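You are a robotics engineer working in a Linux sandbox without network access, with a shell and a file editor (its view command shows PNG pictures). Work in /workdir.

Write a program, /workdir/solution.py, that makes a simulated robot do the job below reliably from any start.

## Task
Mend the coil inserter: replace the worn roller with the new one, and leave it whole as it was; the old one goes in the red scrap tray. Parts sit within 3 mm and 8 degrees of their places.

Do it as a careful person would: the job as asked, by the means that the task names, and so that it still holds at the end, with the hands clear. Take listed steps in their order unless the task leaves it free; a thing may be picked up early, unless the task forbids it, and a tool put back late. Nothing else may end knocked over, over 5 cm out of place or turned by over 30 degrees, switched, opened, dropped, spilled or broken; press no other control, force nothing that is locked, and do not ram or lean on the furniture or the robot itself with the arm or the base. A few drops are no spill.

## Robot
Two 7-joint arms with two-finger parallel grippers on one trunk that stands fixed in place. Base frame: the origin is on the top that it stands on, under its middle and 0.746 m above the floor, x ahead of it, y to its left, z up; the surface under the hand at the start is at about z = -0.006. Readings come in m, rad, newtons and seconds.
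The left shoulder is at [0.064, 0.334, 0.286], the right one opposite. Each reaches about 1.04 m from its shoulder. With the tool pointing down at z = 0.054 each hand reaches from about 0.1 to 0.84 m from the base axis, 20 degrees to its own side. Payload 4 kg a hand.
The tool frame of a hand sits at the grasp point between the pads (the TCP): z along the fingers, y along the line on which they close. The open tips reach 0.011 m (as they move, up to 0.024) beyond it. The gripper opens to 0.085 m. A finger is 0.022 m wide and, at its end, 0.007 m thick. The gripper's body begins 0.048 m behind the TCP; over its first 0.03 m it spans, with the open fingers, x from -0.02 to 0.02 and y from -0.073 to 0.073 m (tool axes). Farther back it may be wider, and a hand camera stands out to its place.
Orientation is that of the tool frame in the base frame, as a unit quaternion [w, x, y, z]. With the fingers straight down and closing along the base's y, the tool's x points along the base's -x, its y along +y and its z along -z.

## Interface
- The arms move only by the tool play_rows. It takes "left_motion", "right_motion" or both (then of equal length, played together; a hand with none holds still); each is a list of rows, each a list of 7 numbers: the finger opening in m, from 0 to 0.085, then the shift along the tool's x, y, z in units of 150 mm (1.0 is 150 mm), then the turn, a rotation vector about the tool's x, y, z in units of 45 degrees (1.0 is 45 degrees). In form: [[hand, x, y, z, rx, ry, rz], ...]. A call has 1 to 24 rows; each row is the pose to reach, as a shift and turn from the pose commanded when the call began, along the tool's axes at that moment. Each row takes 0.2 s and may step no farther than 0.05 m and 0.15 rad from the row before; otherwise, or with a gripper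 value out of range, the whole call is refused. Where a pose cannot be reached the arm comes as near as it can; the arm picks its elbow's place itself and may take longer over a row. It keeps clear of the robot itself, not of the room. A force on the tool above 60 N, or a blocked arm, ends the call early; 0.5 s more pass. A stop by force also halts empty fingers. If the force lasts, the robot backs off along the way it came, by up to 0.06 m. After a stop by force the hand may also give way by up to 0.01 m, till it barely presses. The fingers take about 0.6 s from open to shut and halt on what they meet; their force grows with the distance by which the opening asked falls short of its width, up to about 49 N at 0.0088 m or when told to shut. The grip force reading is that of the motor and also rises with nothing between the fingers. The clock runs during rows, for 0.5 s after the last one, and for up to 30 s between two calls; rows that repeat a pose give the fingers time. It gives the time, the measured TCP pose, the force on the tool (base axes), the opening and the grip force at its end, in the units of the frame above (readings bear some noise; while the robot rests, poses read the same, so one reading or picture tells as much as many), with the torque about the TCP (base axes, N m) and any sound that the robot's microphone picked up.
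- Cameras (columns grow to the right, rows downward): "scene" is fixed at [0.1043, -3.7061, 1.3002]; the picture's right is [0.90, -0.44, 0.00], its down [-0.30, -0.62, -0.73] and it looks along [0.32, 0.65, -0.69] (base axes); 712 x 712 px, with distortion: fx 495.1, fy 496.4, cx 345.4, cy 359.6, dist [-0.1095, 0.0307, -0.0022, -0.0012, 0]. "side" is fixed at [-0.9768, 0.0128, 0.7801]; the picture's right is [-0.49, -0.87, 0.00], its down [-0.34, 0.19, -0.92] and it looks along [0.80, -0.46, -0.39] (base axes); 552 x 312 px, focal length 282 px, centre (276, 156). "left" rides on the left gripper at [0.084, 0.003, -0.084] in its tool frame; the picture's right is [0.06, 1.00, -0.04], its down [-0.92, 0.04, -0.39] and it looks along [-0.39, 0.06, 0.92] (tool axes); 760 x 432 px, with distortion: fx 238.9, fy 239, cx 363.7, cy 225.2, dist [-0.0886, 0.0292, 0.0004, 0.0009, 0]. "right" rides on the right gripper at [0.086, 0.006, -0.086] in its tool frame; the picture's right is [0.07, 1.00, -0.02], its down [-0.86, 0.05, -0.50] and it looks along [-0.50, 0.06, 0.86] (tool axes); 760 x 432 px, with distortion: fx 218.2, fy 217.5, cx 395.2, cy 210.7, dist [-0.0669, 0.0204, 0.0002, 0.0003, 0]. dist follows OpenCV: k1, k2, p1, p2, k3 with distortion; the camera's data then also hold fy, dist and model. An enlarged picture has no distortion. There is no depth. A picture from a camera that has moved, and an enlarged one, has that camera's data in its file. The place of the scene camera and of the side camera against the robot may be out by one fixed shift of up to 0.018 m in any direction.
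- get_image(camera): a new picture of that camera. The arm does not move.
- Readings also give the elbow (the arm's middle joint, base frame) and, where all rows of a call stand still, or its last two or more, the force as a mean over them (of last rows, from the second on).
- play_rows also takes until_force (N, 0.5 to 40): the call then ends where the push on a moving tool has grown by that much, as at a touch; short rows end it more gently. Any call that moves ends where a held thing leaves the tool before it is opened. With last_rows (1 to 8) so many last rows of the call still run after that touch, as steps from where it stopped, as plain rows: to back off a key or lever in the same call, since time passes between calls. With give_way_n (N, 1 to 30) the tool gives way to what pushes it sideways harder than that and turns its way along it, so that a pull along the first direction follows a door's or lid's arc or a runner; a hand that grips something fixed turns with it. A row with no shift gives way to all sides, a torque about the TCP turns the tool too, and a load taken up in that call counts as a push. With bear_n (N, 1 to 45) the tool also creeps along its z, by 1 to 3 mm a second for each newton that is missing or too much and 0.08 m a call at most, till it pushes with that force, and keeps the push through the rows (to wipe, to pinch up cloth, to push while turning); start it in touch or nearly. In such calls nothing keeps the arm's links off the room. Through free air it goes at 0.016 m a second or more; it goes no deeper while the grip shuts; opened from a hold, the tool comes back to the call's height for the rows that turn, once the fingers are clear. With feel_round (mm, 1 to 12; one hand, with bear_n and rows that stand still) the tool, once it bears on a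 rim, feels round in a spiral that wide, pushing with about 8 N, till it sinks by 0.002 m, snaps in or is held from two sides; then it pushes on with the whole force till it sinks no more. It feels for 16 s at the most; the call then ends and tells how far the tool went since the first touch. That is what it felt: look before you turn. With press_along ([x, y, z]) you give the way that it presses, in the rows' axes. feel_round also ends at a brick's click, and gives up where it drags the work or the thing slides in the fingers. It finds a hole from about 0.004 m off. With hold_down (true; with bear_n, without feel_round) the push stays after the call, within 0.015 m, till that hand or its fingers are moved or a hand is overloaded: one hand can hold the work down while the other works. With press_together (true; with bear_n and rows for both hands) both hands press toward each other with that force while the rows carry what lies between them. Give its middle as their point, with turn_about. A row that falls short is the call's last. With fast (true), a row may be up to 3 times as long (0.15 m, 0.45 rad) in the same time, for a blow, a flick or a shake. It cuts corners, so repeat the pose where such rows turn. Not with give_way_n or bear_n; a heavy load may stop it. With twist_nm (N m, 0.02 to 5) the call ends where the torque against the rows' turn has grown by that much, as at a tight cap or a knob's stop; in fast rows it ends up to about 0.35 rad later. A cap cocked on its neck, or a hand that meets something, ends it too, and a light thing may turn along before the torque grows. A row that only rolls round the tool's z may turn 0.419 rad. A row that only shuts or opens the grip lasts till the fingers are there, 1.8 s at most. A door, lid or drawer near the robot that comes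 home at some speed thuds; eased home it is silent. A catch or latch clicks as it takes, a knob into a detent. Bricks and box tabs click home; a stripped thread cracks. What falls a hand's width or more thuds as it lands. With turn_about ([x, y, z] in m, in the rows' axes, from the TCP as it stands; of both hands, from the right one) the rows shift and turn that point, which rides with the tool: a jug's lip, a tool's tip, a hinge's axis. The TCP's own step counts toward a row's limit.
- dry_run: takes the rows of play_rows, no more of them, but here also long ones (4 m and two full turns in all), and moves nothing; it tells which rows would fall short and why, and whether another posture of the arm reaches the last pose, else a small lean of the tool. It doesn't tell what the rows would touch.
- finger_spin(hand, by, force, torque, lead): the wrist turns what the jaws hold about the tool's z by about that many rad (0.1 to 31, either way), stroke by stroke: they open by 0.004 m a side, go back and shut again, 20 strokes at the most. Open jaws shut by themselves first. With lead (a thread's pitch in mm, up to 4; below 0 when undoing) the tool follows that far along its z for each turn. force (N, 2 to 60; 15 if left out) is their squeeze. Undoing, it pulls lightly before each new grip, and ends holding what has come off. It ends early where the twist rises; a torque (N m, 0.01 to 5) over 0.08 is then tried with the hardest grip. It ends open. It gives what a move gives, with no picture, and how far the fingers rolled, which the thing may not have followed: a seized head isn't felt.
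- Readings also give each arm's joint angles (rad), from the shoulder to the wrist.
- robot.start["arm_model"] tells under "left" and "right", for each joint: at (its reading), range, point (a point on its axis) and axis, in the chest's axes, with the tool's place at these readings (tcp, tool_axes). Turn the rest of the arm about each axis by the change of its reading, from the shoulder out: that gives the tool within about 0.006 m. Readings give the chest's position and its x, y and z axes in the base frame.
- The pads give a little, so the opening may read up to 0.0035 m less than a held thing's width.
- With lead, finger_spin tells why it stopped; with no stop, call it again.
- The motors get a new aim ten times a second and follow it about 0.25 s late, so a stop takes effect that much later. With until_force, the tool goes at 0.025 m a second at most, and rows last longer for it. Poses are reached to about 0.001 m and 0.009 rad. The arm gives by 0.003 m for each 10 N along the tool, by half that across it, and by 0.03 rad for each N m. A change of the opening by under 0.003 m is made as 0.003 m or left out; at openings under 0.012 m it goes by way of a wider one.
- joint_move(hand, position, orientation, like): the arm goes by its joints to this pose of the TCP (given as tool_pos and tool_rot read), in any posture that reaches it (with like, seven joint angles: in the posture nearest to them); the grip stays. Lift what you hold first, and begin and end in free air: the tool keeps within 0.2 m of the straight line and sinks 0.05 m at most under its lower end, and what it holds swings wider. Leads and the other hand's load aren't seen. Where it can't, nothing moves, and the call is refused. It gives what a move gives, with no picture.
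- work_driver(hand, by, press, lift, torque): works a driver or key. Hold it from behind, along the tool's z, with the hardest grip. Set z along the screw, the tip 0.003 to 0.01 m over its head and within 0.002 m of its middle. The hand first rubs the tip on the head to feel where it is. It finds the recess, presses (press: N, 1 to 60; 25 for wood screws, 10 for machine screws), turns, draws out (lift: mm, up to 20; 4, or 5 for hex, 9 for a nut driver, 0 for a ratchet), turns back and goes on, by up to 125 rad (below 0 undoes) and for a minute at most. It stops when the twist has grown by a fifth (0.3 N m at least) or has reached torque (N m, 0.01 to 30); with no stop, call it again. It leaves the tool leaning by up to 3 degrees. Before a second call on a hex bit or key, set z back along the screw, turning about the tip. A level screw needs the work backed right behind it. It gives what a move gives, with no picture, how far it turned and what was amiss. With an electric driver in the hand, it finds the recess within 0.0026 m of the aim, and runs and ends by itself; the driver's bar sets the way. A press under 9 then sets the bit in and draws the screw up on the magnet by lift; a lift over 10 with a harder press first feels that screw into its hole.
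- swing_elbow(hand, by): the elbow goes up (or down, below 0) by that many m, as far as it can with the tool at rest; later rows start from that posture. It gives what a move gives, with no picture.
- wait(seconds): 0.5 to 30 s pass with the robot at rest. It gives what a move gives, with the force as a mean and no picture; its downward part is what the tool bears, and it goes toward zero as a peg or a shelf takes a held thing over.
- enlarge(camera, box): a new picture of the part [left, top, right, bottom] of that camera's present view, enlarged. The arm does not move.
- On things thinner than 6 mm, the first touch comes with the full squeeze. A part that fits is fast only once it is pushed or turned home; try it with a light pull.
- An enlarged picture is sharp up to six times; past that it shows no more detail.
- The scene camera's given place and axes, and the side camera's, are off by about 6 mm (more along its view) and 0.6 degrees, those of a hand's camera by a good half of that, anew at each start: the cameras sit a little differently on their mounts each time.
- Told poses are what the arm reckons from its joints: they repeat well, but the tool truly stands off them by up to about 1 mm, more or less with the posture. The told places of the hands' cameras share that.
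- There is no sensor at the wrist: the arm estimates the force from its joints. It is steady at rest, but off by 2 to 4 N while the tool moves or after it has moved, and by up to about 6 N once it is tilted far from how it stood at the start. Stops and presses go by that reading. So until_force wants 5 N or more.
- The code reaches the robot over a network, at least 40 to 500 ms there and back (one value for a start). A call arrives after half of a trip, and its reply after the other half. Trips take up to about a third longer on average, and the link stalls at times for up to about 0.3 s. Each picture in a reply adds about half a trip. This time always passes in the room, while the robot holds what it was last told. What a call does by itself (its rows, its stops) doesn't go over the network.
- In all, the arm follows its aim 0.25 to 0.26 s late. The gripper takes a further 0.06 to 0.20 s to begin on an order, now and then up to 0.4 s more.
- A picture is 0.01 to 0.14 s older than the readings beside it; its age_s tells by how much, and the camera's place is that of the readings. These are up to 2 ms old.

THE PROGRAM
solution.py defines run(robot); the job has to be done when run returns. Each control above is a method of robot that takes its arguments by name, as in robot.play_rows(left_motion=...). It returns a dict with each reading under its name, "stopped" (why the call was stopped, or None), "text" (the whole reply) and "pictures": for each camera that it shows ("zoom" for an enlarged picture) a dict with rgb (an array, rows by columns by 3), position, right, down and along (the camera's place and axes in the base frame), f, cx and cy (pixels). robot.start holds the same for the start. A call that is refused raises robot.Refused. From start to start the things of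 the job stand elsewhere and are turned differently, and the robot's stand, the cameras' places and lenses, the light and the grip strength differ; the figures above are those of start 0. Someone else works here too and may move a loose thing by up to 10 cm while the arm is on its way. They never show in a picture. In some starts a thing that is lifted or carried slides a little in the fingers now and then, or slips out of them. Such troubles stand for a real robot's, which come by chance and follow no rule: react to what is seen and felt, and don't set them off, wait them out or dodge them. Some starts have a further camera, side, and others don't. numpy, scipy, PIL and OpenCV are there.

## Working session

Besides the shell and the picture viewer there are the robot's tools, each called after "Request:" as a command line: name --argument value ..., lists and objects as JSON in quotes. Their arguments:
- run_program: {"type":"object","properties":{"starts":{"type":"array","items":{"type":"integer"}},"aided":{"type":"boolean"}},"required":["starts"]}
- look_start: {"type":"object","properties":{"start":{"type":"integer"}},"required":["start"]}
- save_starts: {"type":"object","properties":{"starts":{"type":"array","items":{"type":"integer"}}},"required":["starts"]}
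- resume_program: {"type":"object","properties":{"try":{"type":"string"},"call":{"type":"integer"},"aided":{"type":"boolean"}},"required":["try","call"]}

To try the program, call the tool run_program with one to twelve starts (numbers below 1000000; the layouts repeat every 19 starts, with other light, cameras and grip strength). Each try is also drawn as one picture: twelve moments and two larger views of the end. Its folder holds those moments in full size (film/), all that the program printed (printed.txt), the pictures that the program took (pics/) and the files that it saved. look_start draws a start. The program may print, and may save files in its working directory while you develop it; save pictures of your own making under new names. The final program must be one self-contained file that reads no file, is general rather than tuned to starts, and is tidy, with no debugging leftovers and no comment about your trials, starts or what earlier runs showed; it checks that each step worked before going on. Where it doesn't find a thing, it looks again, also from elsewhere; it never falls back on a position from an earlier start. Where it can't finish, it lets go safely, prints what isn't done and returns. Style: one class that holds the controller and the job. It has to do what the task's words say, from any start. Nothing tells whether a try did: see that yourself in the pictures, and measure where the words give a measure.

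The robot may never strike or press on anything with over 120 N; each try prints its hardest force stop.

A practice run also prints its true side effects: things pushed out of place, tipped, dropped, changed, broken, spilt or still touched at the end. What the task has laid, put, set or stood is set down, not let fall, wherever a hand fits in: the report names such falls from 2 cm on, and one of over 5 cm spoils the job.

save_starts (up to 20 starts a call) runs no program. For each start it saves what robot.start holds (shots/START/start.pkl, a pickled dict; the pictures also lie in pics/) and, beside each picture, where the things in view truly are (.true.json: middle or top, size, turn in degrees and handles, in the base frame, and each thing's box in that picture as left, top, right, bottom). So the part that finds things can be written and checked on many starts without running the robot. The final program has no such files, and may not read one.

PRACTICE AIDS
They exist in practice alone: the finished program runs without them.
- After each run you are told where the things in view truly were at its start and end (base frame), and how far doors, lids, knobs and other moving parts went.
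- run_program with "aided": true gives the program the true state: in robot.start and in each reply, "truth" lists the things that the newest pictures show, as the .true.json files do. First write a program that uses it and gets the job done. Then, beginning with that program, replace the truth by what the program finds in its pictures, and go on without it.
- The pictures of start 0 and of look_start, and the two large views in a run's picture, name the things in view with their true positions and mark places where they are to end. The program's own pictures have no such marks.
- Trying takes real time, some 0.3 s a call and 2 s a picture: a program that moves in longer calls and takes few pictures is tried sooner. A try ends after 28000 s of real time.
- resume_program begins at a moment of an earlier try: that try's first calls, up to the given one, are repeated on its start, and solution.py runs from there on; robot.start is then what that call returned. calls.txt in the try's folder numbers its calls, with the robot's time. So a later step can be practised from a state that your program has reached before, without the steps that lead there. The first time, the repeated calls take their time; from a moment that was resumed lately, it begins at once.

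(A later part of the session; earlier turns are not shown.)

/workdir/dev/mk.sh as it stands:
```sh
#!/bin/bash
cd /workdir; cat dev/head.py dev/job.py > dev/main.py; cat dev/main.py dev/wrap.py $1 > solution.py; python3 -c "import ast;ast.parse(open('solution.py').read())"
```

```bash
cd /workdir; sed -n 420,800p dev/job.py
```

```text
        """Fit a loose part that lies within play of the pose, and within depth along the sight."""
        if part is self.tray:
            grow = 0.12 if part.pose is None else 0.04
            return fit([view], TRAY, pose, part.size, (2 * play, play, 0), (0, 0, 10 * play),
                       [(grow, 0, 0), (0, grow, 0)])
        tilt = 10 * depth
        found = fit([view], part.shape, pose, part.size, (1.5 * play, play, depth),
                    (tilt, tilt, 0.2) if part.shape is CLIP else (0, tilt, 0.1),
                    axes=facing(pose[:3, 3] - view.eye, pose[:3, 0]))
        found.pose = self.settled(part, found.pose, view.eye)
        if not -0.001 < self.above_bench(part, found.pose) < 0.11:
            found.support = 0.0
        return found

    def clip_poses(self, view, spot, heights):
        centres = [sighted_at(view.eye, spot[:3, 3], self.bench + height) for height in heights]
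        return clip_guesses(view, centres, self.scale)

    def leads(self, part, view, centre):
        """Poses at which the view suggests the part, the likeliest first."""
        height, radius = self.on_bench(part, frame())[2, 3], view.eye[2] - self.bench
        lifts = (0, 0.055) if part is self.worn or part is self.new else (0,)
        leads = [(score, spot) for lift in lifts for score, spot in
                 scan(view, (*centre[:2], height + lift), radius, part.tint, part.detector, 24)
                 if apply(inv(self.machine), spot[:3, 3])[1] < WALL_LINE - 0.07]
        if part.shape is CLIP:
            leads = [self.clip_poses(view, spot, (0.012, 0.06))[0] for _, spot in leads]
        return [spot for _, spot in sorted(leads, key=lambda lead: -lead[0])[:5]]

    def examine(self, part, view, spot):
        """Fits of the part to what the view shows at a spot, the best first."""
        if part.shape is CLIP:
            guesses = self.clip_poses(view, spot, (0.01, 0.025, 0.05, 0.075, 0.1))
            fits = [self.match(part, view, pose, 0.002, 0.016) for _, pose in guesses]
        else:
            guesses = [spot] if part is self.tray else roller_guesses(view, spot)
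            fits = [self.match(part, view, pose, 0.012, 0.02) for pose in guesses]
        return sorted((one for one in fits if one.visible > 0.5), key=lambda one: -one.support)

    def sightings(self, part, point):
        """Look for the part around a point: for each thing that could be it, the good fits."""
        twins = [clip.pose for clip in self.clips
                 if part.shape is CLIP and clip is not part and not clip.astray]
        sightings = []
        for spot in self.leads(part, self.look(), point):
            view = self.look(self.solids(part, spot), 0.025)
            fits = self.examine(part, view, spot)[:10]
            if fits and fits[0].support > GOOD_FIT and not any(
                    norm(sighted_at(view.eye, fits[0].pose[:3, 3], twin[2, 3]) - twin[:3, 3]) < 0.012
                    for twin in twins):
                sightings.append(fits)
                if fits[0].support > SURE_FIT:
                    break
        return sorted(sightings, key=lambda fits: -fits[0].support)

    def locate(self, part):
        """Find a part that is astray. What looks like it has to do so from a second side, too."""
        if not part.astray:
            return
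        places = [(apply(self.machine, (x, y, 0)), SURVEY_HEIGHT) for x, y in
                  ((0, -0.08), (0.22, -0.05), (-0.22, -0.08), (0, -0.22), (0, 0.1), (-0.4, -0.05),
                   (0.35, 0.02), (-0.2, 0.06), (-0.2, -0.22), (0.15, 0.04))]
        if part.pose is not None:
            places[:0] = [(part.pose[:3, 3], height) for height in (SEARCH_HEIGHT, SURVEY_HEIGHT)]
        eye = None
        for point, height in places:
            if not self.hover(point, height, eye):
                continue
            eye = apply(self.tool(), self.arm.lens.eye)
            for fits in self.sightings(part, point):
                height = SURVEY_HEIGHT if part is self.tray else SEARCH_HEIGHT
                if not self.hover(fits[0].pose[:3, 3], height, eye):
                    continue
                view = self.look(self.solids(part, fits[0].pose), 0.03)
                found = max((self.match(part, view, one.pose, 0.008, 0.012) for one in fits),
                            key=lambda one: one.support)
                if found.support > GOOD_FIT and found.visible > 0.6:
                    part.pose, part.size, part.astray = found.pose, found.size, False
                    return
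        raise LookupError(f"the {part.name} is nowhere to be seen")

    def sight(self, part):
        """Measure a loose part from close by; it has to be where it was last seen."""
        found = self.match(part, self.look(self.solids(part, part.pose)), part.pose, 0.006, 0.005)
        if found.support < GOOD_FIT:
            part.astray = True
            raise RuntimeError(f"the {part.name} is not where it was")
        part.pose = found.pose

    def sight_load(self):
        """Measure how the held part lies between the fingers; tells whether it was made out."""
        part, tool = self.load, self.tool()
        view = self.look(self.solids(part, tool @ self.in_hand), 0.02)
        view.covers = view.covers[:1]
        found = fit([view], part.shape, tool @ self.in_hand, part.size, (0.012, 0.001, 0.01),
                    (0, 0.25, 0), axes=tool[:3, :3])
        if found.support > GOOD_FIT:
            self.in_hand = inv(tool) @ found.pose
        return found.support > GOOD_FIT

    def free_spots(self, near):
        """Bare places within reach on the bench in front of the inserter, roomy and near first."""
        centre = apply(self.machine, (0, -0.11, -AXLE_HEIGHT * self.scale))
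        self.hover(centre, SEARCH_HEIGHT)
        image, valid, grid = plan_view(self.look(), centre, 0.3)
        shade = np.log(image)
        colour = shade - shade.mean(axis=2, keepdims=True)
        bare = valid & (self.ground(grid.reshape(-1, 3)).reshape(valid.shape) <= self.bench)
        middle = bare & (norm(grid - centre, axis=2) < 0.15)
        if not middle.any():
            return []
        bare &= norm(colour - np.median(colour[middle], axis=0), axis=2) < 0.13
        bare &= cv2.morphologyEx(shade.mean(axis=2), cv2.MORPH_GRADIENT, np.ones((3, 3))) < 0.25
        room = cv2.distanceTransform(np.pad(bare, 1).astype(np.uint8), cv2.DIST_L2, 5)
        room, grid = room[1:-1:10, 1:-1:10] * PLAN_STEP, grid[::10, ::10]
        merit = np.minimum(room, 0.06) - 0.1 * norm(grid - near, axis=2)
        spots = grid[room > 0.035][np.argsort(-merit[room > 0.035])]
        reachable = (spot for spot in spots if self.easiest(
            [hand_pose(spot + (0, 0, 0.04), yaw) for yaw in (0, 2.1, 4.2)], self.arms, 0.3))
        return list(itertools.islice(reachable, 8))

    # ------------------------------------------------------------------------ handling

    def grip_line(self, part):
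        """The line on which the fingers close on the part, and the part's width along it."""
        if part.shape is not CLIP:
            return np.cross((0, 0, 1), part.pose[:3, 0]), 2 * ROLLER_RADIUS * self.scale
        axis = int(abs(part.pose[2, 1]) < abs(part.pose[2, 0]) + 0.3)
        return part.pose[:3, axis], np.ptp(CAP[:, axis]) * self.scale

    def grasps(self, part):
        """Tool poses that take the part by two opposite sides."""
        line, width = self.grip_line(part)
        if part.shape is CLIP:
            depth, rolls, pitches = 0.0045, (0,), np.radians(range(-60, 61, 10))
        else:
            depth, pitches = 0.008, np.radians(range(-24, 25, 8))
            rolls = (0,) if part.seated else np.radians(range(-24, 25, 12))
        pads = np.concatenate([solid for solid, _ in pad_shape(width + 0.016)])
        for (x, y, z), roll, pitch in itertools.product((line, -line), rolls, pitches):
            pose = hand_pose(part.pose[:3, 3], np.arctan2(-x, y), np.arcsin(z) + roll, pitch)
            pose = pose @ frame((0, 0, depth - fingertip(width)))
            short = max(0, self.bench + 0.003 - apply(pose, pads)[:, 2].min())
            yield pose @ frame((0, 0, short / pose[2, 2]))

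    def plan_grasp(self, part, goals):
        """The arm and the grasp with which the part is easiest to bring to one of the goals."""
        options = sorted(((self.strain(arm, grasp), arm, grasp) for arm in self.arms
                          for grasp in self.grasps(part)), key=lambda option: option[0])
        least, best = np.inf, None
        for cost, arm, grasp in options:
            if cost >= least:
                break
            in_hand = inv(grasp) @ part.pose
            cost += min((self.effort(arm, part, in_hand, goal) for goal in goals), default=np.inf)
            if cost < least:
                least, best = cost, (arm, grasp)
        if best is None:
            raise RuntimeError(f"the {part.name} is out of reach")
        return best

    def take(self, part, goals):
        """Pick the part up so that it can go to one of the goals, unless it is in the hand."""
        if self.load:
            return
        arm, grasp = self.plan_grasp(part, goals)
        in_hand, width = inv(grasp) @ part.pose, self.grip_line(part)[1]
        self.switch_to(arm)
        arm.opening = width + 0.016
        self.travel(raised(grasp, 0.08))
        if part.seated:
            self.sight_machine()
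        else:
            self.sight(part)
        grasp = part.pose @ inv(in_hand)
        self.travel(raised(grasp, 0.035))
        if self.lower(grasp, 0) > 0.003:
            self.dead_ends.append((arm, grasp))
            raise RuntimeError(f"something is in the way of the {part.name}")
        self.fingers(0)
        if not -0.0045 < self.reading("gripper_width") - width < 0.003:
            self.fingers(width + 0.016)
            raise RuntimeError(f"the fingers missed the {part.name}")
        self.load, self.in_hand = part, in_hand
        self.rise(0.024, 0.003 if part.seated else 0.008)
        part.seated = False

    def release(self):
        """Open the fingers a little and lift them off the part."""
        part, self.load = self.load, None
        part.pose = self.tool() @ self.in_hand
        self.fingers(self.reading("gripper_width") + 0.008)
        self.rise(0.03, 0.01)
        self.arm.opening = 0.06
        self.rise(0.05)

    def carry(self, goals, height):
        """Bring the held part above the goal that is easiest to reach; returns its number."""
        costs = [self.effort(self.arm, self.load, self.in_hand, goal) for goal in goals]
        if min(costs, default=np.inf) == np.inf:
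            raise RuntimeError(f"the {self.load.name} can't be brought to its place")
        choice = np.argmin(costs)
        self.travel(raised(goals[choice] @ inv(self.in_hand), height))
        return choice

    def bring_down(self, goal, height, slack):
        """Line the held part up at that height above the goal and lower it till it rests there."""
        self.sight_load()
        pose = goal @ inv(self.in_hand)
        self.travel(raised(pose, height))
        if abs(self.lower(pose, slack + 0.003)) > slack:
            raise RuntimeError(f"the {self.load.name} doesn't come to rest where it should")

    def put_back(self):
        """Set the held part down where it was taken from."""
        part = self.load
        self.sight_load()
        pose = part.pose @ inv(self.in_hand)
        self.travel(raised(pose, 0.04))
        self.lower(pose, 0.02)
        self.release()

    def insert(self, part, height):
        """Take a part and lower it into its seat, lining both up from just above it."""
        self.take(part, self.ways_round(part, self.seat(part)))
        choice = self.carry(self.ways_round(part, self.seat(part)), height + 0.03)
        self.sight_machine()
        self.sounds.clear()
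        self.bring_down(self.ways_round(part, self.seat(part))[choice], height, 0.004)

    def snapped(self):
        heard = " ".join(self.sounds)
        return max(heard.rfind("snap"), heard.rfind("click")) > heard.rfind("pop")

    def press_home(self):
        """Push the held clip down harder and harder till it snaps in."""
        lowest = self.arm.aim[2, 3] - 0.04
        while (not self.snapped() and self.reading("wrist_force")[2] < HARDEST_PUSH
               and self.arm.aim[2, 3] > lowest):
            self.rise(-np.interp(self.reading("wrist_force")[2], (15, 45), (0.004, 0.002)))
        self.rise(self.tool()[2, 3] - 0.001 - self.arm.aim[2, 3], 0.005)
        if not self.snapped():
            raise RuntimeError("the clip doesn't snap in")

    def check_seated(self, part):
        """Look at a part that was let go in its seat."""
        part.pose = self.seat(part)
        self.sight(part)
        if distance(part.pose, self.seat(part)) > 0.006:
            raise RuntimeError(f"the {part.name} sits off its place")
        part.seated = True

    # ------------------------------------------------------------------------ steps

    def get_ready(self):
        for arm in self.arms:
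            self.arm = arm
            self.stand_by()
            self.calibrate_camera()

    def find_loose_things(self):
        for arm in self.arms:
            self.switch_to(arm)
        self.locate(self.new)
        self.locate(self.tray)

    def stand_clip(self, clip):
        """Stand a clip on its tongue on the bench; a fallen one is turned up in stages."""
        for _ in range(4):
            self.locate(clip)
            if not (self.load or clip.pose[2, 2] < 0.99 or self.in_tray(clip)
                    or self.above_bench(clip, clip.pose) > 0.003):
                return
            goals = [self.on_bench(clip, frame(spot, (0, 0, yaw)) @ rest)
                     for spot in self.free_spots(clip.pose[:3, 3]) for rest in CLIP_RESTS
                     for yaw in heading(self.machine) + np.arange(8) * np.pi / 4]
            self.take(clip, goals)
            goal = goals[self.carry(goals, 0.035)]
            self.bring_down(goal, 0.025, 0.006)
            self.release()
            clip.pose = goal
            self.sight(clip)
        raise RuntimeError("the clip doesn't stay upright")

    def pull_clip(self, clip):
        """Take a clip off. One that falls in beside the roller waits till the roller is out."""
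        self.locate(clip)
        if self.load or not DECK_HEIGHT < clip.pose[2, 3] - self.bench < AXLE_HEIGHT:
            self.stand_clip(clip)

    def tray_goals(self):
        middle = raised(self.on_bench(self.worn, self.tray.pose), TRAY_FLOOR)
        return self.ways_round(self.worn, middle)

    def scrap_worn_roller(self):
        self.locate(self.tray)
        self.locate(self.worn)
        if self.load or not self.in_tray(self.worn):
            self.take(self.worn, self.tray_goals())
            choice = self.carry(self.tray_goals(), 0.06)
            self.sight(self.tray)
            self.bring_down(self.tray_goals()[choice], 0.04, 0.006)
            self.release()
        self.hover(self.tray.pose[:3, 3], SEARCH_HEIGHT)
        self.sight(self.tray)
        self.sight(self.worn)
        if not self.in_tray(self.worn):
            raise RuntimeError("the worn roller doesn't lie in the tray")

    def fit_new_roller(self):
        self.locate(self.new)
        self.insert(self.new, 0.04)
        self.release()
        self.check_seated(self.new)

    def refit_clip(self, clip):
        if not self.load or clip.pose[2, 2] < 0.99:
            self.stand_clip(clip)
        self.insert(clip, 0.018)
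        self.press_home()
        self.release()
        self.check_seated(clip)

    def back_off(self):
        self.rise(max(0.001, self.passing_height(self.arm.aim) - self.arm.aim[2, 3]), 0.01)

    def persist(self, step, *parts):
        """Do a step, and again after a setback; a grip that keeps failing is taken anew."""
        for attempt in range(TRIES):
            try:
                if attempt:
                    self.back_off()
                if self.load and attempt % 3 == 0:
                    self.put_back()
                return step(*parts)
            except (RuntimeError, self.robot.Refused) as setback:
                print(f"Trying again: {setback}")
        raise LookupError("it went wrong too often")

    def withdraw(self):
        """Set down whatever is still held and bring the hand clear."""
        try:
            self.persist(self.stand_by)
        except LookupError:
            print("Not done: drawing the hand back.")

    def run(self):
        first, second = self.clips
        steps = [("check the cameras", self.get_ready),
                 ("find the inserter", self.find_machine),
                 ("find the new roller and the tray", self.find_loose_things),
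                 ("pull the first clip", self.pull_clip, first),
                 ("pull the second clip", self.pull_clip, second),
                 ("lay the worn roller in the scrap tray", self.scrap_worn_roller),
                 ("have the first clip ready", self.stand_clip, first),
                 ("have the second clip ready", self.stand_clip, second),
                 ("fit the new roller", self.fit_new_roller),
                 ("refit the first clip", self.refit_clip, first),
                 ("refit the second clip", self.refit_clip, second)]
        try:
            while steps:
                self.persist(*steps[0][1:])
                del steps[0]
            print("The new roller is in, both clips are home and the worn roller is in the tray.")
        except LookupError as reason:
            print(f"Stopped: {reason}. Not done:", "; ".join(step[0] for step in steps))
        self.withdraw()


def run(robot):
    RollerChange(robot).run()
```

```bash
cd /workdir; cat dev/wrap.py dev/ed.py dev/lg.sh dev/sm.sh dev/ov.py dev/off.py; ls runs; df -h . | tail -1
```

```text
# ---- development logging only
import builtins as _b, pickle as _pk, sys as _sys, time as _time, traceback as _tb
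np.set_printoptions(precision=4, suppress=True, linewidth=220)
_LOG = open('log.txt', 'w')
_G = SimpleNamespace(n=0, calls=0, truth=None, job=None, seen={}, fits=0)
def _log(*a): _b.print(*a, file=_LOG, flush=True)
def print(*a):
    _log('PRINT', *a); _b.print(*[str(x)[:110] for x in a])
def _stack():
    f = _sys._getframe(2); s = []
    while f:
        if f.f_code.co_name in RollerChange.__dict__ and f.f_code.co_name not in ('run', 'persist', 'drive'): s.append(f.f_code.co_name)
        f = f.f_back
    return '/'.join(s[::-1])
class _Proxy:
    def __init__(s, r): s._r = r; s.start = r.start; s.Refused = r.Refused
    def __getattr__(s, name):
        fn = getattr(s._r, name)
        def call(**kw):
            r = fn(**kw)
            if name != 'dry_run': _G.calls += 1
            if name in ('get_image', 'enlarge'):
                _G.n += 1; _G.truth = r.get('truth')
                for t in _G.truth or []:
                    if t['name'] in ('new roller', 'worn roller', 'bearing clip', 'red scrap tray'):
                        k = (tuple(np.round(np.array(t['centre']) / .004)), round(t['yaw'] / 4))
                        L = _G.seen.setdefault(t['name'], [])
                        if _G.job.load and norm(t['centre'] - _G.job.tool()[:3, 3]) < .045:
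                            _log('      INHAND', t['name'], (apply(inv(_G.job.tool()), t['centre']) * 1e3).round(1), t['yaw'], t['tilt'])
                        elif not any(norm(np.subtract(t['centre'], c)) < .003 for c in L[-3:]):
                            L.append(t['centre']); _log('      TRUTH', t['name'], t['centre'], t['yaw'], t['tilt'])
            elif 'time' in r:
                h = _G.job.arm.name
                _G.heard = r.get('heard')
                ex = {k: v for k, v in r.items() if not k.startswith(('left_', 'right_', 'chest', 'left joints', 'right joints', 'stopped ')) and k not in ('text', 'time', 'truth', 'pictures') and v}
                if 'as was asked' in (ex.get('stopped') or ''): ex['stopped'] = 'TOUCH'
                if name == 'swing_elbow': ex = {}
                q = r[h + '_joint angles']
                T = frame(r[h + '_tool_pos'], Rotation.from_quat(np.roll(r[h + '_tool_rot'], -1)).as_rotvec())
                _log(_G.calls, '%.0fs' % r['time'], _stack(), '' if name == 'play_rows' else name, h[0], r[h + '_tool_pos'], np.degrees(hand_angles(T)).round().astype(int), 'F', np.round(r[h + '_wrist_force']).astype(int), 'w', r[h + '_gripper_width'], 'g%.0f' % r[h + '_finger_force'], 'j3,7 %.1f %.1f' % (q[2], q[6]), ex or '')
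            return r
        return call
_fit = fit
def fit(views, shape, pose, size, shift, turn, *a, **k):
    t0 = _time.time(); r = _fit(views, shape, pose, size, shift, turn, *a, **k); job = _G.job
    name = 'bearing clip' if shape is CLIP or len(shape) == 1 and shape[0][0] is CAP else 'red scrap tray' if shape is TRAY else 'new roller' if shape is job.new.shape else 'worn roller' if shape is job.worn.shape else 'machine' if len(shape) > 10 else 'pads'
    err = ''
    c = [np.array(t['centre']) for t in (_G.truth or []) if t['name'] == name] if name != 'machine' else _G.mach
    if c:
        p = apply(r.pose, (0, 0, -.006 * job.scale if name == 'bearing clip' else 0))
        err = 'ERR %s' % (min((p - x for x in c), key=norm) * 1e3).round(1)
    _G.fits += 1
    _log('    fit', _G.fits, 'pic', _G.n, _stack().split('/')[-1], name, 'sup %.2f vis %.2f' % (r.support, r.visible), r.pose[:3, 3], 'moved', ((r.pose - pose)[:3, 3] * 1e3).round(1), '%.1fdeg' % np.degrees(angle(r.pose, pose)), 'size %.3f %.3f' % tuple(r.size[:2]) if (r.size != size).any() else '', err)
    _G.rec.append(dict(n=_G.fits, name=name, where=_stack(), views=[{**{x: y for x, y in vars(v).items() if x not in ('image', 'dx', 'dy')}} for v in views], shape=shape, pose=pose, size=size, args=(shift, turn, *a), kw=k, res=vars(r), truth=_G.truth))
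    return r
_cv = camera_view
def camera_view(picture):
    v = _cv(picture)
    if _G.job is not None:
        v.n = _G.n; cv2.imwrite('p%03d.jpg' % _G.n, np.asarray(picture['rgb'])[..., ::-1], [cv2.IMWRITE_JPEG_QUALITY, 97, cv2.IMWRITE_JPEG_SAMPLING_FACTOR, cv2.IMWRITE_JPEG_SAMPLING_FACTOR_444])
    return v
_lk = RollerChange.look
def _look(self, *a, **k):
    v = _lk(self, *a, **k)
    _G.views[_G.n] = dict(view={x: y for x, y in vars(v).items() if x not in ('image', 'dx', 'dy')}, truth=_G.truth, where=_stack(), tool=self.tool(), machine=self.machine, scale=self.scale, bench=self.bench)
    return v
RollerChange.look = _look
def run(robot):
    _G.rec = []; _G.views = {}
    _G.mach = [np.array(t['centre']) for t in robot.start.get('truth') or [] if t['name'] == 'worn roller']
    _G.job = RollerChange(_Proxy(robot))
    try: _hook(_G.job) if '_hook' in globals() else _G.job.run()
    except Exception: _log(_tb.format_exc()); raise
    finally:
        _pk.dump((_G.rec, _G.views), open('rec.pkl', 'wb')); _log('cpu', _time.process_time())
class F:
    def __init__(f,p): f.p='/workdir/dev/'+p; f.s=open(f.p).read()
    def rep(f,a,b,n=1):
        assert f.s.count(a)==n,(f.s.count(a),a); f.s=f.s.replace(a,b); open(f.p,'w').write(f.s)
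    def between(f,a,b,new):
        i=f.s.index(a); j=f.s.index(b,i); f.s=f.s[:i]+new+f.s[j:]; open(f.p,'w').write(f.s)
H=F('head.py'); J=F('job.py'); W=F('wrap.py')
#!/bin/bash
# lg.sh RUN PATTERN BEFORE AFTER [MAX]
grep -v "sup 0.[0-3]" runs/$1/log.txt | grep -B$3 -A$4 -m${5:-9} -E "$2" | sed -E 's/(refit_clip|pull_clip|scrap_worn_roller|fit_new_roller|get_ready)\///; s/j3,7/j/; s/ +/ /g; s/bearing clip/clip/' | cut -c1-${W:-170}
#!/bin/bash
# short summary of run folders
for d in "$@"; do echo "== $d  $(grep -c . $d/log.txt) lines, last: $(grep -E '^[0-9]+ [0-9]+s' $d/log.txt | tail -1 | cut -d' ' -f1,2)"; grep -nE "PRINT|Traceback|Error|thud|'stopped': '[^T]" $d/log.txt | grep -v "PRINT The new roller is in" | cut -c1-260; done
import sys,pickle; sys.path.insert(0,'/workdir/dev')
from main import *
def getview(R,d):
    v=SimpleNamespace(**d); im=cv2.imread(f'{R}/p%03d.jpg'%v.n)[...,::-1]; v.raw=im.copy()
    v.image=cv2.GaussianBlur(im.astype(np.float32),(0,0),.9); v.dx=cv2.Sobel(v.image,-1,1,0)/8; v.dy=cv2.Sobel(v.image,-1,0,1)/8; return v
def overlay(v,shape,pose,size,im=None,col=(0,255,0)):
    im=(255*(v.raw/255.)**.7).astype(np.uint8) if im is None else im
    S=[apply(pose,s*size) for s,_ in shape]; m,_=outline(v,S)
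    for p in project(v,mark_points(m,np.concatenate(S))): cv2.circle(im,tuple(int(round(x)) for x in p),1,col,-1)
    return im
def sheet(ims,cols=2,W=760,out='/workdir/pics/v1.png'):
    L=[cv2.resize(i,(W,W*432//760),interpolation=cv2.INTER_AREA) for i in ims]; L+=[L[0]*0]*(-len(L)%cols)
    cv2.imwrite(out,np.vstack([np.hstack(L[k:k+cols]) for k in range(0,len(L),cols)])[...,::-1])
if __name__=='__main__':
    ims=[]
    for a in sys.argv[2:]:
        if '/' in a: R=a; rec,views=pickle.load(open(R+'/rec.pkl','rb')); continue
        if a[0]=='p':
            v=getview(R,views[int(a[1:])]['view']); im=(255*(v.raw/255.)**.7).astype(np.uint8); t=a
        else:
            r=rec[int(a)-1]; v=getview(R,r['views'][-1]); im=overlay(v,r['shape'],r['res']['pose'],r['res']['size']); t='%s %s %.2f'%(a,r['name'],r['res']['support'])
        cv2.putText(im,R.split('_')[-1]+' '+t,(5,22),0,.75,(255,255,0),2); ims.append(im)
    c=int(sys.argv[1]); sheet(ims,c,min(760,1500//c))
from ov import *
import glob,time
np.set_printoptions(precision=3,suppress=True,linewidth=200)
ST=pickle.load(open('/workdir/shots/0/start.pkl','rb'))
def mkjob(d):
    j=RollerChange(SimpleNamespace(start=ST)); j.scale=d['scale']; j.bench=d['bench']; j.place_machine(d['machine']); return j
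def load(R): return pickle.load(open(R+'/rec.pkl','rb'))
NAMES={'bearing clip':lambda j:j.clips[0],'new roller':lambda j:j.new,'worn roller':lambda j:j.worn,'red scrap tray':lambda j:j.tray}
def centre(name,pose,sc): return apply(pose,(0,0,-.006*sc if name=='bearing clip' else 0))
002_start1
003_start1
005_start1
006_start15
006_start2
006_start38
006_start5
006_start8
007_start1
008_start1
008_start3
008_start4
008_start6
009_start0
009_start10
009_start11
009_start12
009_start3
009_start4
009_start7
009_start9
/dev/vda        252G  2.3G   79G   3% /
```

```bash
cd /workdir; cp dev/main.py dev/main_v3.py; dev/mk.sh; cat dev/t6.py
```

```text
from off import *
names=sys.argv[1].split(','); per=int(sys.argv[2]); st={}
for R in sum((sorted(glob.glob(a)) for a in sys.argv[3:]),[]):
    rec,views=load(R)
    L=[(n,d) for n,d in views.items() if d['machine'] is not None and d['view']['focal'][0]<400 and np.any(d['view']['dist']) and d['tool'][2,3]>.2]
    for n,d in [L[i] for i in sorted(set(np.linspace(0,len(L)-1,per).astype(int)))]:
        j=mkjob(d); v=getview(R,d['view'])
        for name in NAMES:
            if name[0] not in names: continue
            ts=[t for t in d['truth'] if t['name']==name and t['centre'][2]<.1 and in_picture(v,project(v,np.array([t['centre']])),40)[0] and norm(t['centre'][:2]-d['tool'][:2,3])<.75*d['tool'][2,3] and all(outside(v,np.array([t['centre']]),silhouette(v,c))[0]>15 for c in v.covers)]
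            if not ts: continue
            part=NAMES[name](j); t0=time.time(); leads=j.leads(part,v,d['tool'][:3,3]); t1=time.time()-t0
            for t in ts:
                c=np.array(t['centre']); rank=[k for k,l in enumerate(leads) if norm(sighted_at(v.eye,l[:3,3],c[2])-c)<.03]
                msg=''
                if rank and name[0]!='b':
                    f=(j.examine(part,v,leads[rank[0]]) or [SimpleNamespace(support=0,visible=0,pose=frame())])[0]
                    e=(centre(name,f.pose,j.scale)-c)*1e3; msg='sup %.2f vis %.2f err %s tilt %.0f/%d'%(f.support,f.visible,e.round(0),np.degrees(np.arccos(min(1,f.pose[2,2]))),t['tilt'])
                st.setdefault((name,c[2]>.04),[]).append(rank[0] if rank else -1)
                if c[2]<.04 and (not rank or msg and (f.support<.75 or norm(e)>12)): print(R[5:],n,name,c,rank,msg,'%.1fs'%t1)
for k,v in st.items(): print(k,v)
```

Request:
run_program --starts '[0,10,3,13]' --aided true

```text
start 0: the program ran to its end; ended at 216 s after 146 calls; force stops 0; side effects: none; picture: runs/010_start0/film.png
truly, at the start (base frame, m): new roller middle [0.176, -0.231, 0.011], turned 147.0 degrees; bearing clip middle [0.248, -0.077, 0.074], turned -57.0 degrees; bearing clip middle [0.335, -0.21, 0.074], turned -57.0 degrees; worn roller middle [0.291, -0.143, 0.055], turned -57.0 degrees; scrap tray top [0.365, -0.34, -0.002], turned -49.0 degrees; roller leaflet middle [0.437, 0.075, 0.119], turned -61.0 degrees; red scrap tray middle [0.365, -0.34, 0.007], turned -49.0 degrees
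truly, at the end (base frame, m): new roller middle [0.291, -0.144, 0.055], turned 123.0 degrees; bearing clip middle [0.248, -0.077, 0.074], turned -57.0 degrees; bearing clip middle [0.335, -0.21, 0.074], turned -57.0 degrees; worn roller middle [0.367, -0.338, 0.014], turned -139.0 degrees; scrap tray top [0.365, -0.34, -0.002], turned -49.0 degrees; disc binding leaflet middle [0.214, 0.452, 0.119], turned -57.0 degrees; roller leaflet middle [0.437, 0.075, 0.119], turned -61.0 degrees; green binding disc middle [0.106, 0.183, 0.012], turned 33.0 degrees; red binding disc middle [0.075, 0.163, 0.012], turned 33.0 degrees; blue binding disc middle [0.044, 0.143, 0.012], turned 33.0 degrees
The new roller is in, both clips are home and the worn roller is in the tray.

start 10: the program ran to its end; ended at 247 s after 140 calls; force stops 0; side effects: none; picture: runs/010_start10/film.png
truly, at the start (base frame, m): new roller middle [0.151, 0.045, 0.017], turned 40.0 degrees; bearing clip middle [0.245, -0.019, 0.076], turned -50.0 degrees; bearing clip middle [0.348, -0.143, 0.076], turned -50.0 degrees; worn roller middle [0.297, -0.081, 0.057], turned -50.0 degrees; scrap tray top [0.373, -0.256, -0.002], turned -70.0 degrees; roller leaflet middle [0.435, 0.111, 0.129], turned -51.0 degrees; red scrap tray middle [0.373, -0.256, 0.008], turned -70.0 degrees; banded greyboard pack middle [0.747, -0.255, 0.019], turned -51.0 degrees; banded greyboard pack middle [0.744, -0.252, 0.002], turned -48.0 degrees
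truly, at the end (base frame, m): new roller middle [0.297, -0.082, 0.057], turned -50.0 degrees; bearing clip middle [0.245, -0.019, 0.076], turned -50.0 degrees; bearing clip middle [0.348, -0.143, 0.076], turned -50.0 degrees; worn roller middle [0.371, -0.255, 0.015], turned 20.0 degrees; scrap tray top [0.374, -0.256, -0.002], turned -70.0 degrees; roller leaflet middle [0.435, 0.111, 0.129], turned -51.0 degrees; disc binding leaflet middle [0.152, 0.502, 0.129], turned -50.0 degrees; green binding disc middle [0.079, 0.225, 0.014], turned 40.0 degrees; red binding disc middle [0.048, 0.2, 0.014], turned 40.0 degrees; blue binding disc middle [0.018, 0.174, 0.014], turned 40.0 degrees; window handle middle [0.532, 0.278, 0.731], turned to 0.0 degrees (shut 0.0, open 90.0)
truly, parts that move: window handle turns from 0 (shut) to 90 (open) degrees: 0 at the start, 0 to 0 on the way, 0 at the end
The new roller is in, both clips are home and the worn roller is in the tray.

start 3: the program ran to its end; ended at 298 s after 161 calls; force stops 0; side effects: none; picture: runs/010_start3/film.png
truly, at the start (base frame, m): new roller middle [0.169, -0.001, 0.015], turned -174.0 degrees; bearing clip middle [0.321, -0.022, 0.08], turned -89.0 degrees; bearing clip middle [0.324, -0.184, 0.08], turned -89.0 degrees; worn roller middle [0.322, -0.103, 0.061], turned -89.0 degrees; scrap tray top [0.283, -0.341, 0.002], turned -88.0 degrees; roller leaflet middle [0.585, -0.145, 0.138], turned -88.0 degrees; banded greyboard pack middle [0.523, -0.571, 0.025], turned -97.0 degrees; red scrap tray middle [0.283, -0.341, 0.013], turned -88.0 degrees; banded greyboard pack middle [0.523, -0.567, 0.007], turned -94.0 degrees; green binding disc middle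 [0.341, 0.273, 0.016], turned 1.0 degrees; red binding disc middle [0.304, 0.272, 0.016], turned 1.0 degrees; disc binding leaflet middle [0.577, 0.441, 0.138], turned -89.0 degrees
truly, at the end (base frame, m): new roller middle [0.322, -0.102, 0.061], turned -89.0 degrees; bearing clip middle [0.321, -0.022, 0.08], turned -89.0 degrees; bearing clip middle [0.324, -0.184, 0.08], turned -89.0 degrees; worn roller middle [0.282, -0.342, 0.019], turned -178.0 degrees; scrap tray top [0.283, -0.341, 0.002], turned -88.0 degrees; punched pocket notebook middle [0.281, 0.602, 0.047], turned 1.0 degrees; red scrap tray middle [0.283, -0.341, 0.013], turned -88.0 degrees
Trying again: the bearing clip has slipped out of the fingers
The new roller is in, both clips are home and the worn roller is in the tray.

start 13: the program ran to its end; ended at 212 s after 147 calls; force stops 0; side effects: none; picture: runs/010_start13/film.png
truly, at the start (base frame, m): new roller middle [0.252, 0.069, 0.015], turned -163.0 degrees; bearing clip middle [0.311, 0.033, 0.083], turned -76.0 degrees; bearing clip middle [0.351, -0.133, 0.083], turned -76.0 degrees; worn roller middle [0.331, -0.05, 0.063], turned -76.0 degrees; scrap tray top [0.332, -0.297, 0.001], turned -91.0 degrees; roller leaflet middle [0.579, -0.091, 0.129], turned -79.0 degrees; banded greyboard pack middle [0.63, -0.478, 0.024], turned -64.0 degrees; red scrap tray middle [0.332, -0.297, 0.01], turned -91.0 degrees; banded greyboard pack middle [0.628, -0.475, 0.006], turned -60.0 degrees; green binding disc middle [0.276, 0.323, 0.018], turned 14.0 degrees
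truly, at the end (base frame, m): new roller middle [0.331, -0.05, 0.063], turned -76.0 degrees; bearing clip middle [0.311, 0.033, 0.083], turned -76.0 degrees; bearing clip middle [0.351, -0.133, 0.083], turned -76.0 degrees; worn roller middle [0.332, -0.293, 0.018], turned 179.0 degrees; scrap tray top [0.332, -0.297, 0.001], turned -91.0 degrees; disc binding leaflet middle [0.459, 0.537, 0.129], turned -76.0 degrees; blue binding disc middle [0.192, 0.302, 0.018], turned 14.0 degrees; yellow binding disc middle [0.15, 0.292, 0.018], turned 14.0 degrees; green binding disc middle [0.276, 0.323, 0.018], turned 14.0 degrees
Trying again: something is in the way of the new roller
Trying again: something is in the way of the new roller
The new roller is in, both clips are home and the worn roller is in the tray.
```

```bash
cd /workdir; W=230 dev/lg.sh 010_start13 "PRINT Try" 8 2; echo ------; W=200 dev/lg.sh 010_start3 "PRINT Try" 3 0;  grep -n -A400 "PRINT Try" runs/010_start3/log.txt | grep -v "fit .* match" | head -50 | cut -c1-200
```

```text
 fit 33 pic 25 match red scrap tray sup 1.00 vis 1.00 [ 0.3306 -0.2965 0.0113] moved [-0.8 0.3 0. ] 0.0deg size 0.932 1.024 ERR [-1.4 0.5 1.3]
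 fit 34 pic 26 match worn roller sup 0.65 vis 1.00 [ 0.3296 -0.2923 0.017 ] moved [-1.4 3.6 -3. ] 0.7deg ERR [-2.4 0.7 -1. ]
79 120s insert/take/travel r [0.2498, 0.0408, 0.1622] [ 0 -22 -22] F [1 1 0] w 0.052 g0 j -0.4 1.4 
80 121s insert/take/travel r [0.2421, 0.0741, 0.1132] [ 17 -24 -24] F [1 1 1] w 0.052 g0 j -0.4 1.4 
 fit 35 pic 27 match new roller sup 0.95 vis 0.99 [0.2514 0.0695 0.0155] moved [-1. 0.6 0.2] 0.0deg ERR [-0.6 0.5 0.5]
82 122s insert/take/travel r [0.2405, 0.0737, 0.0684] [ 17 -24 -24] F [0 2 0] w 0.052 g0 j -0.4 1.3 
83 125s insert/take/lower r [0.2405, 0.0743, 0.0385] [ 17 -24 -24] F [1 0 2] w 0.052 g0 j -0.4 1.3 {'stopped': 'TOUCH'}
84 127s insert/take/lower r [0.24, 0.0765, 0.037] [ 17 -23 -24] F [-1 1 8] w 0.0524 g1 j -0.4 1.3 
PRINT Trying again: something is in the way of the new roller
85 130s back_off/rise r [0.2406, 0.0742, 0.1623] [ 17 -24 -24] F [ 0 2 -1] w 0.052 g0 j -0.5 1.5 
86 135s insert/take/travel r [0.2503, 0.0776, 0.1622] [-148 20 -9] F [ 0 1 -1] w 0.052 g0 j 0.2 -0.7 
87 136s insert/take/travel r [0.252, 0.0772, 0.1116] [-163 24 -8] F [0 2 0] w 0.052 g0 j 0.2 -0.9 
 fit 36 pic 28 match new roller sup 0.88 vis 0.91 [0.2506 0.0701 0.0151] moved [-1. 0.7 -0.2] 0.3deg ERR [-1.4 1.1 0.1]
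89 138s insert/take/travel r [0.251, 0.0778, 0.0666] [-163 24 -8] F [ 0 0 -1] w 0.052 g0 j 0.2 -0.9 
90 140s insert/take/lower r [0.2512, 0.0782, 0.0379] [-163 24 -8] F [-1 0 1] w 0.052 g0 j 0.2 -0.9 {'stopped': 'TOUCH'}
91 142s insert/take/lower r [0.2504, 0.0803, 0.036] [-163 23 -8] F [-1 3 6] w 0.0528 g1 j 0.2 -0.9 
PRINT Trying again: something is in the way of the new roller
92 145s back_off/rise r [0.2512, 0.078, 0.1619] [-163 24 -8] F [ 0 0 -2] w 0.052 g0 j 0.2 -0.9 
93 146s insert/take/travel r [0.2501, 0.073, 0.11] [-163 12 0] F [-1 2 0] w 0.052 g0 j 0.2 -0.9 
------
129 245s insert/take/fingers l [0.2288, -0.1857, 0.0365] [91 0 0] F [0 0 1] w 0.0343 g43 j -0.1 0.2 
130 247s insert/take/rise l [0.2279, -0.1865, 0.0594] [91 0 0] F [1 0 0] w 0.0343 g43 j -0.2 0.2 
131 249s insert/carry/travel l [0.272, -0.1851, 0.1286] [91 0 0] F [1 0 0] w 0.0 g29 j -0.2 0.3 {'stopped': 'stopped in row 5 (left hand): the held thing left the tool; the commanded pose is now the m
PRINT Trying again: the clip has slipped out of the fingers
158:PRINT Trying again: the bearing clip has slipped out of the fingers
159-132 250s back_off/rise  l [0.2719, -0.1851, 0.1647] [91  0  0] F [ 2  0 -1] w 0.0 g30 j3,7 -0.2 0.3 
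160-133 252s refit_clip/stand_clip/locate/hover/travel  l [0.2721, -0.185, 0.2306] [90  0  0] F [ 2 -1  0] w 0.0847 g0 j3,7 -0.2 0.3 
161-      TRUTH bearing clip [0.241, -0.187, 0.011] -87.0 0
234-138 260s refit_clip/stand_clip/locate/hover/travel  l [0.2409, -0.1869, 0.2289] [30  0  0] F [1 1 0] w 0.0847 g0 j3,7 -0.5 1.2 
245-140 264s refit_clip/insert/take/travel  l [0.2412, -0.1866, 0.1174] [94  0  0] F [ 0 -1  1] w 0.0508 g0 j3,7 -0.2 0.2 
247-142 266s refit_clip/insert/take/travel  l [0.2412, -0.1866, 0.0725] [93  0  0] F [0 0 1] w 0.0508 g0 j3,7 -0.1 0.2 
248-143 269s refit_clip/insert/take/lower  l [0.2415, -0.1866, 0.0375] [93  0  0] F [0 0 0] w 0.0508 g0 j3,7 -0.1 0.2 
249-144 270s refit_clip/insert/take/fingers  l [0.2414, -0.1866, 0.0375] [93  0  0] F [ 0 -1  0] w 0.0343 g42 j3,7 -0.1 0.2 
250-145 272s refit_clip/insert/take/rise  l [0.2407, -0.1866, 0.0618] [93  0  0] F [2 0 0] w 0.0343 g43 j3,7 -0.1 0.2 
251-146 274s refit_clip/insert/carry/travel  l [0.3245, -0.1828, 0.1533] [91  0  0] F [-1 -2  0] w 0.0343 g43 j3,7 -0.2 0.4 
252-      INHAND bearing clip [ 0.2  0.4 26.3] -89.0 0
253-    fit 126 pic 41 sight_machine machine sup 0.87 vis 0.36 [ 0.3221 -0.1036  0.0632] moved [-0.4 -1.1  2.4] 0.0deg  ERR [ 0.1 -0.6  2.2]
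254-      INHAND bearing clip [ 0.2  0.4 26.3] -89.0 0
255-    fit 127 pic 42 sight_load bearing clip sup 0.99 vis 1.00 [ 0.3242 -0.1826  0.1331] moved [-0.3  0.2 -1.2] 0.2deg  ERR [0.1 0.4 0.4]
256-149 276s refit_clip/insert/bring_down/travel  l [0.3241, -0.1849, 0.126] [91  0  0] F [2 0 2] w 0.0343 g43 j3,7 -0.2 0.4 
257-150 279s refit_clip/insert/bring_down/lower  l [0.3235, -0.1839, 0.1075] [91  0  0] F [1 0 1] w 0.0343 g43 j3,7 -0.2 0.4 {'stopped': 'TOUCH'}
258-151 280s refit_clip/press_home/rise  l [0.3237, -0.1841, 0.1074] [91  0  0] F [-1  3  8] w 0.0343 g43 j3,7 -0.2 0.4 
259-152 282s refit_clip/press_home/rise  l [0.3236, -0.1842, 0.1074] [91  0  0] F [ 0  5 14] w 0.0343 g43 j3,7 -0.2 0.4 
260-153 282s refit_clip/press_home/rise  l [0.3237, -0.1842, 0.1073] [91  0  0] F [-2  7 20] w 0.0343 g43 j3,7 -0.2 0.4 
261-154 284s refit_clip/press_home/rise  l [0.3236, -0.1838, 0.1061] [91  0  0] F [-4 10 25] w 0.0343 g42 j3,7 -0.2 0.4 {'heard': 'snap'}
262-155 285s refit_clip/press_home/rise  l [0.3236, -0.1838, 0.1061] [91  0  0] F [0 3 3] w 0.0343 g43 j3,7 -0.2 0.4 
263-156 287s refit_clip/release/fingers  l [0.3236, -0.1838, 0.1061] [91  0  0] F [ 1 -1  0] w 0.043 g0 j3,7 -0.2 0.4 
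264-157 288s refit_clip/release/rise  l [0.3238, -0.1848, 0.1353] [91  0  0] F [ 0 -1  1] w 0.043 g0 j3,7 -0.2 0.4 
265-158 290s refit_clip/release/rise  l [0.3241, -0.1846, 0.1856] [91  0  0] F [ 1 -1 -1] w 0.0598 g0 j3,7 -0.2 0.4 
266-      TRUTH bearing clip [0.324, -0.184, 0.08] -89.0 0
268-PRINT The new roller is in, both clips are home and the worn roller is in the tray.
269-160 296s withdraw/stand_by/travel  l [0.1374, 0.547, 0.3682] [160   0   0] F [ 2 -1  0] w 0.0598 g0 j3,7 0.8 0.9 
270-161 298s withdraw/stand_by/travel swing_elbow l [0.1382, 0.5468, 0.3682] [160   0   0] F [2 0 1] w 0.0598 g0 j3,7 0.6 1.3 
271-cpu 11.325841844
```

View /workdir/runs/010_start13/film.png

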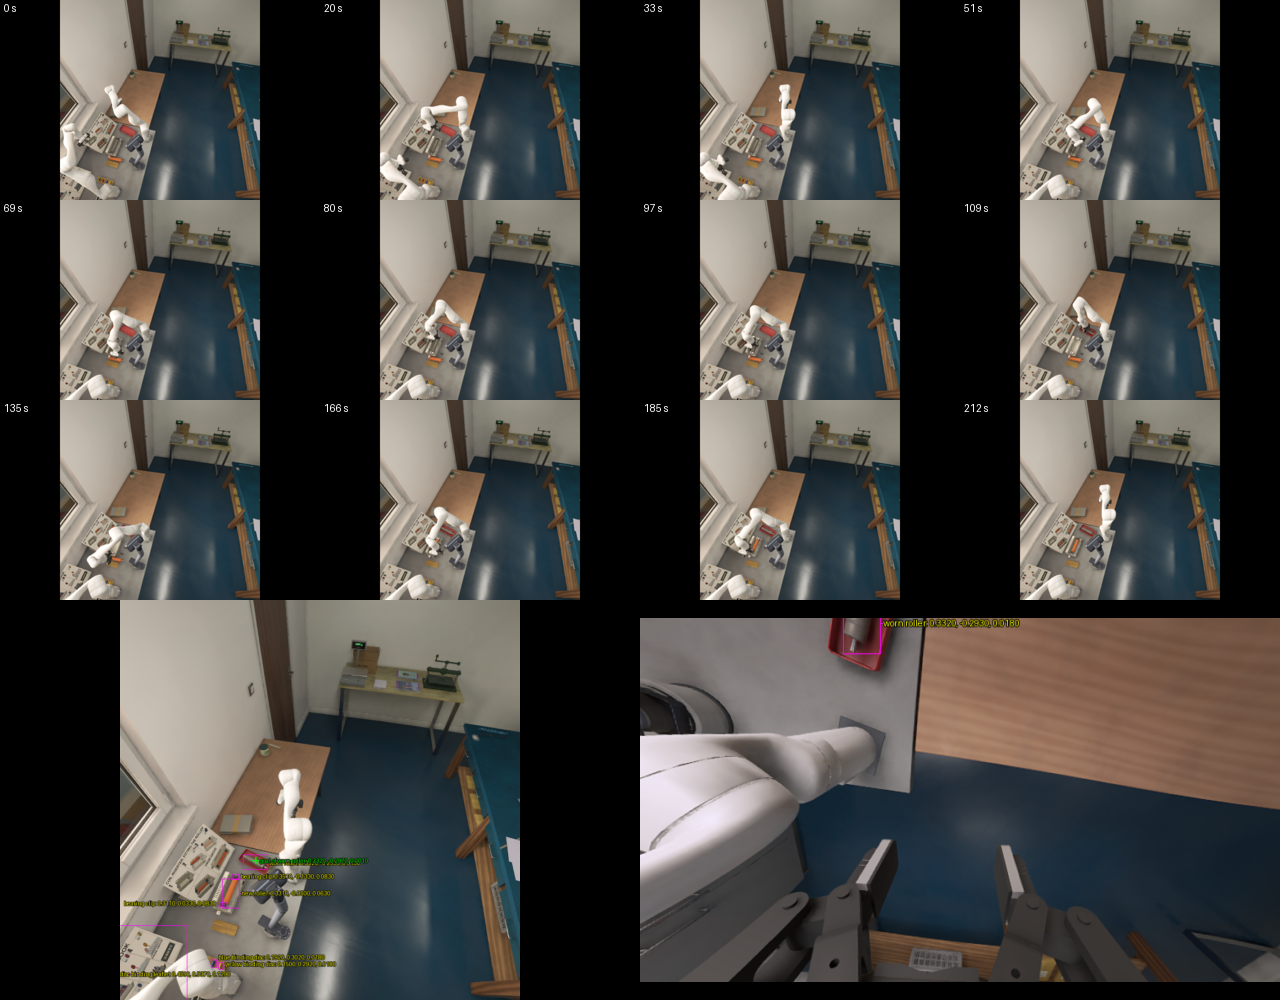

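```bash
cd /workdir; grep -H "worn roller sup" runs/010*/log.txt | cut -c1-190; python3 dev/ov.py 2 runs/010_start13 $(grep "worn roller sup" runs/010_start13/log.txt | awk '{print $2}') runs/010_start0 $(grep "worn roller sup" runs/010_start0/log.txt | awk '{print $2}') runs/010_start3 $(grep "worn roller sup" runs/010_start3/log.txt | awk '{print $2}')
```

```text
runs/010_start0/log.txt:    fit 51 pic 31 sight_load worn roller sup 0.78 vis 1.00 [ 0.3671 -0.3422  0.0764] moved [ 0.5  0.3 -1. ] 0.2deg  ERR [ 1.1 -0.2  1.4]
runs/010_start0/log.txt:    fit 53 pic 33 match worn roller sup 0.84 vis 1.00 [ 0.3668 -0.3388  0.013 ] moved [-1.8  1.  -2.3] 0.5deg  ERR [-0.2 -0.8 -1. ]
runs/010_start10/log.txt:    fit 33 pic 25 sight_load worn roller sup 0.84 vis 1.00 [ 0.371  -0.2536  0.0767] moved [ 0.5  0.5 -0.2] 0.4deg  ERR [1.  0.4 0.7]
runs/010_start10/log.txt:    fit 35 pic 27 match worn roller sup 0.69 vis 1.00 [ 0.3706 -0.2554  0.0137] moved [-1.9  2.  -2.6] 1.6deg  ERR [-0.4 -0.4 -1.3]
runs/010_start13/log.txt:    fit 32 pic 24 sight_load worn roller sup 0.87 vis 1.00 [ 0.3305 -0.2964  0.0804] moved [-0.6  0.7  0.7] 0.0deg  ERR [-0.5  0.6  1.4]
runs/010_start13/log.txt:    fit 34 pic 26 match worn roller sup 0.65 vis 1.00 [ 0.3296 -0.2923  0.017 ] moved [-1.4  3.6 -3. ] 0.7deg  ERR [-2.4  0.7 -1. ]
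runs/010_start3/log.txt:    fit 31 pic 23 sight_load worn roller sup 0.69 vis 1.00 [ 0.2822 -0.339   0.0798] moved [ 2.1 -0.4 -0.9] 0.4deg  ERR [ 0.2 -0.   0.8]
runs/010_start3/log.txt:    fit 33 pic 25 match worn roller sup 0.74 vis 1.00 [ 0.2797 -0.343   0.0176] moved [-2.2 -0.6 -2.6] 1.2deg  ERR [-2.3 -1.  -1.4]
```

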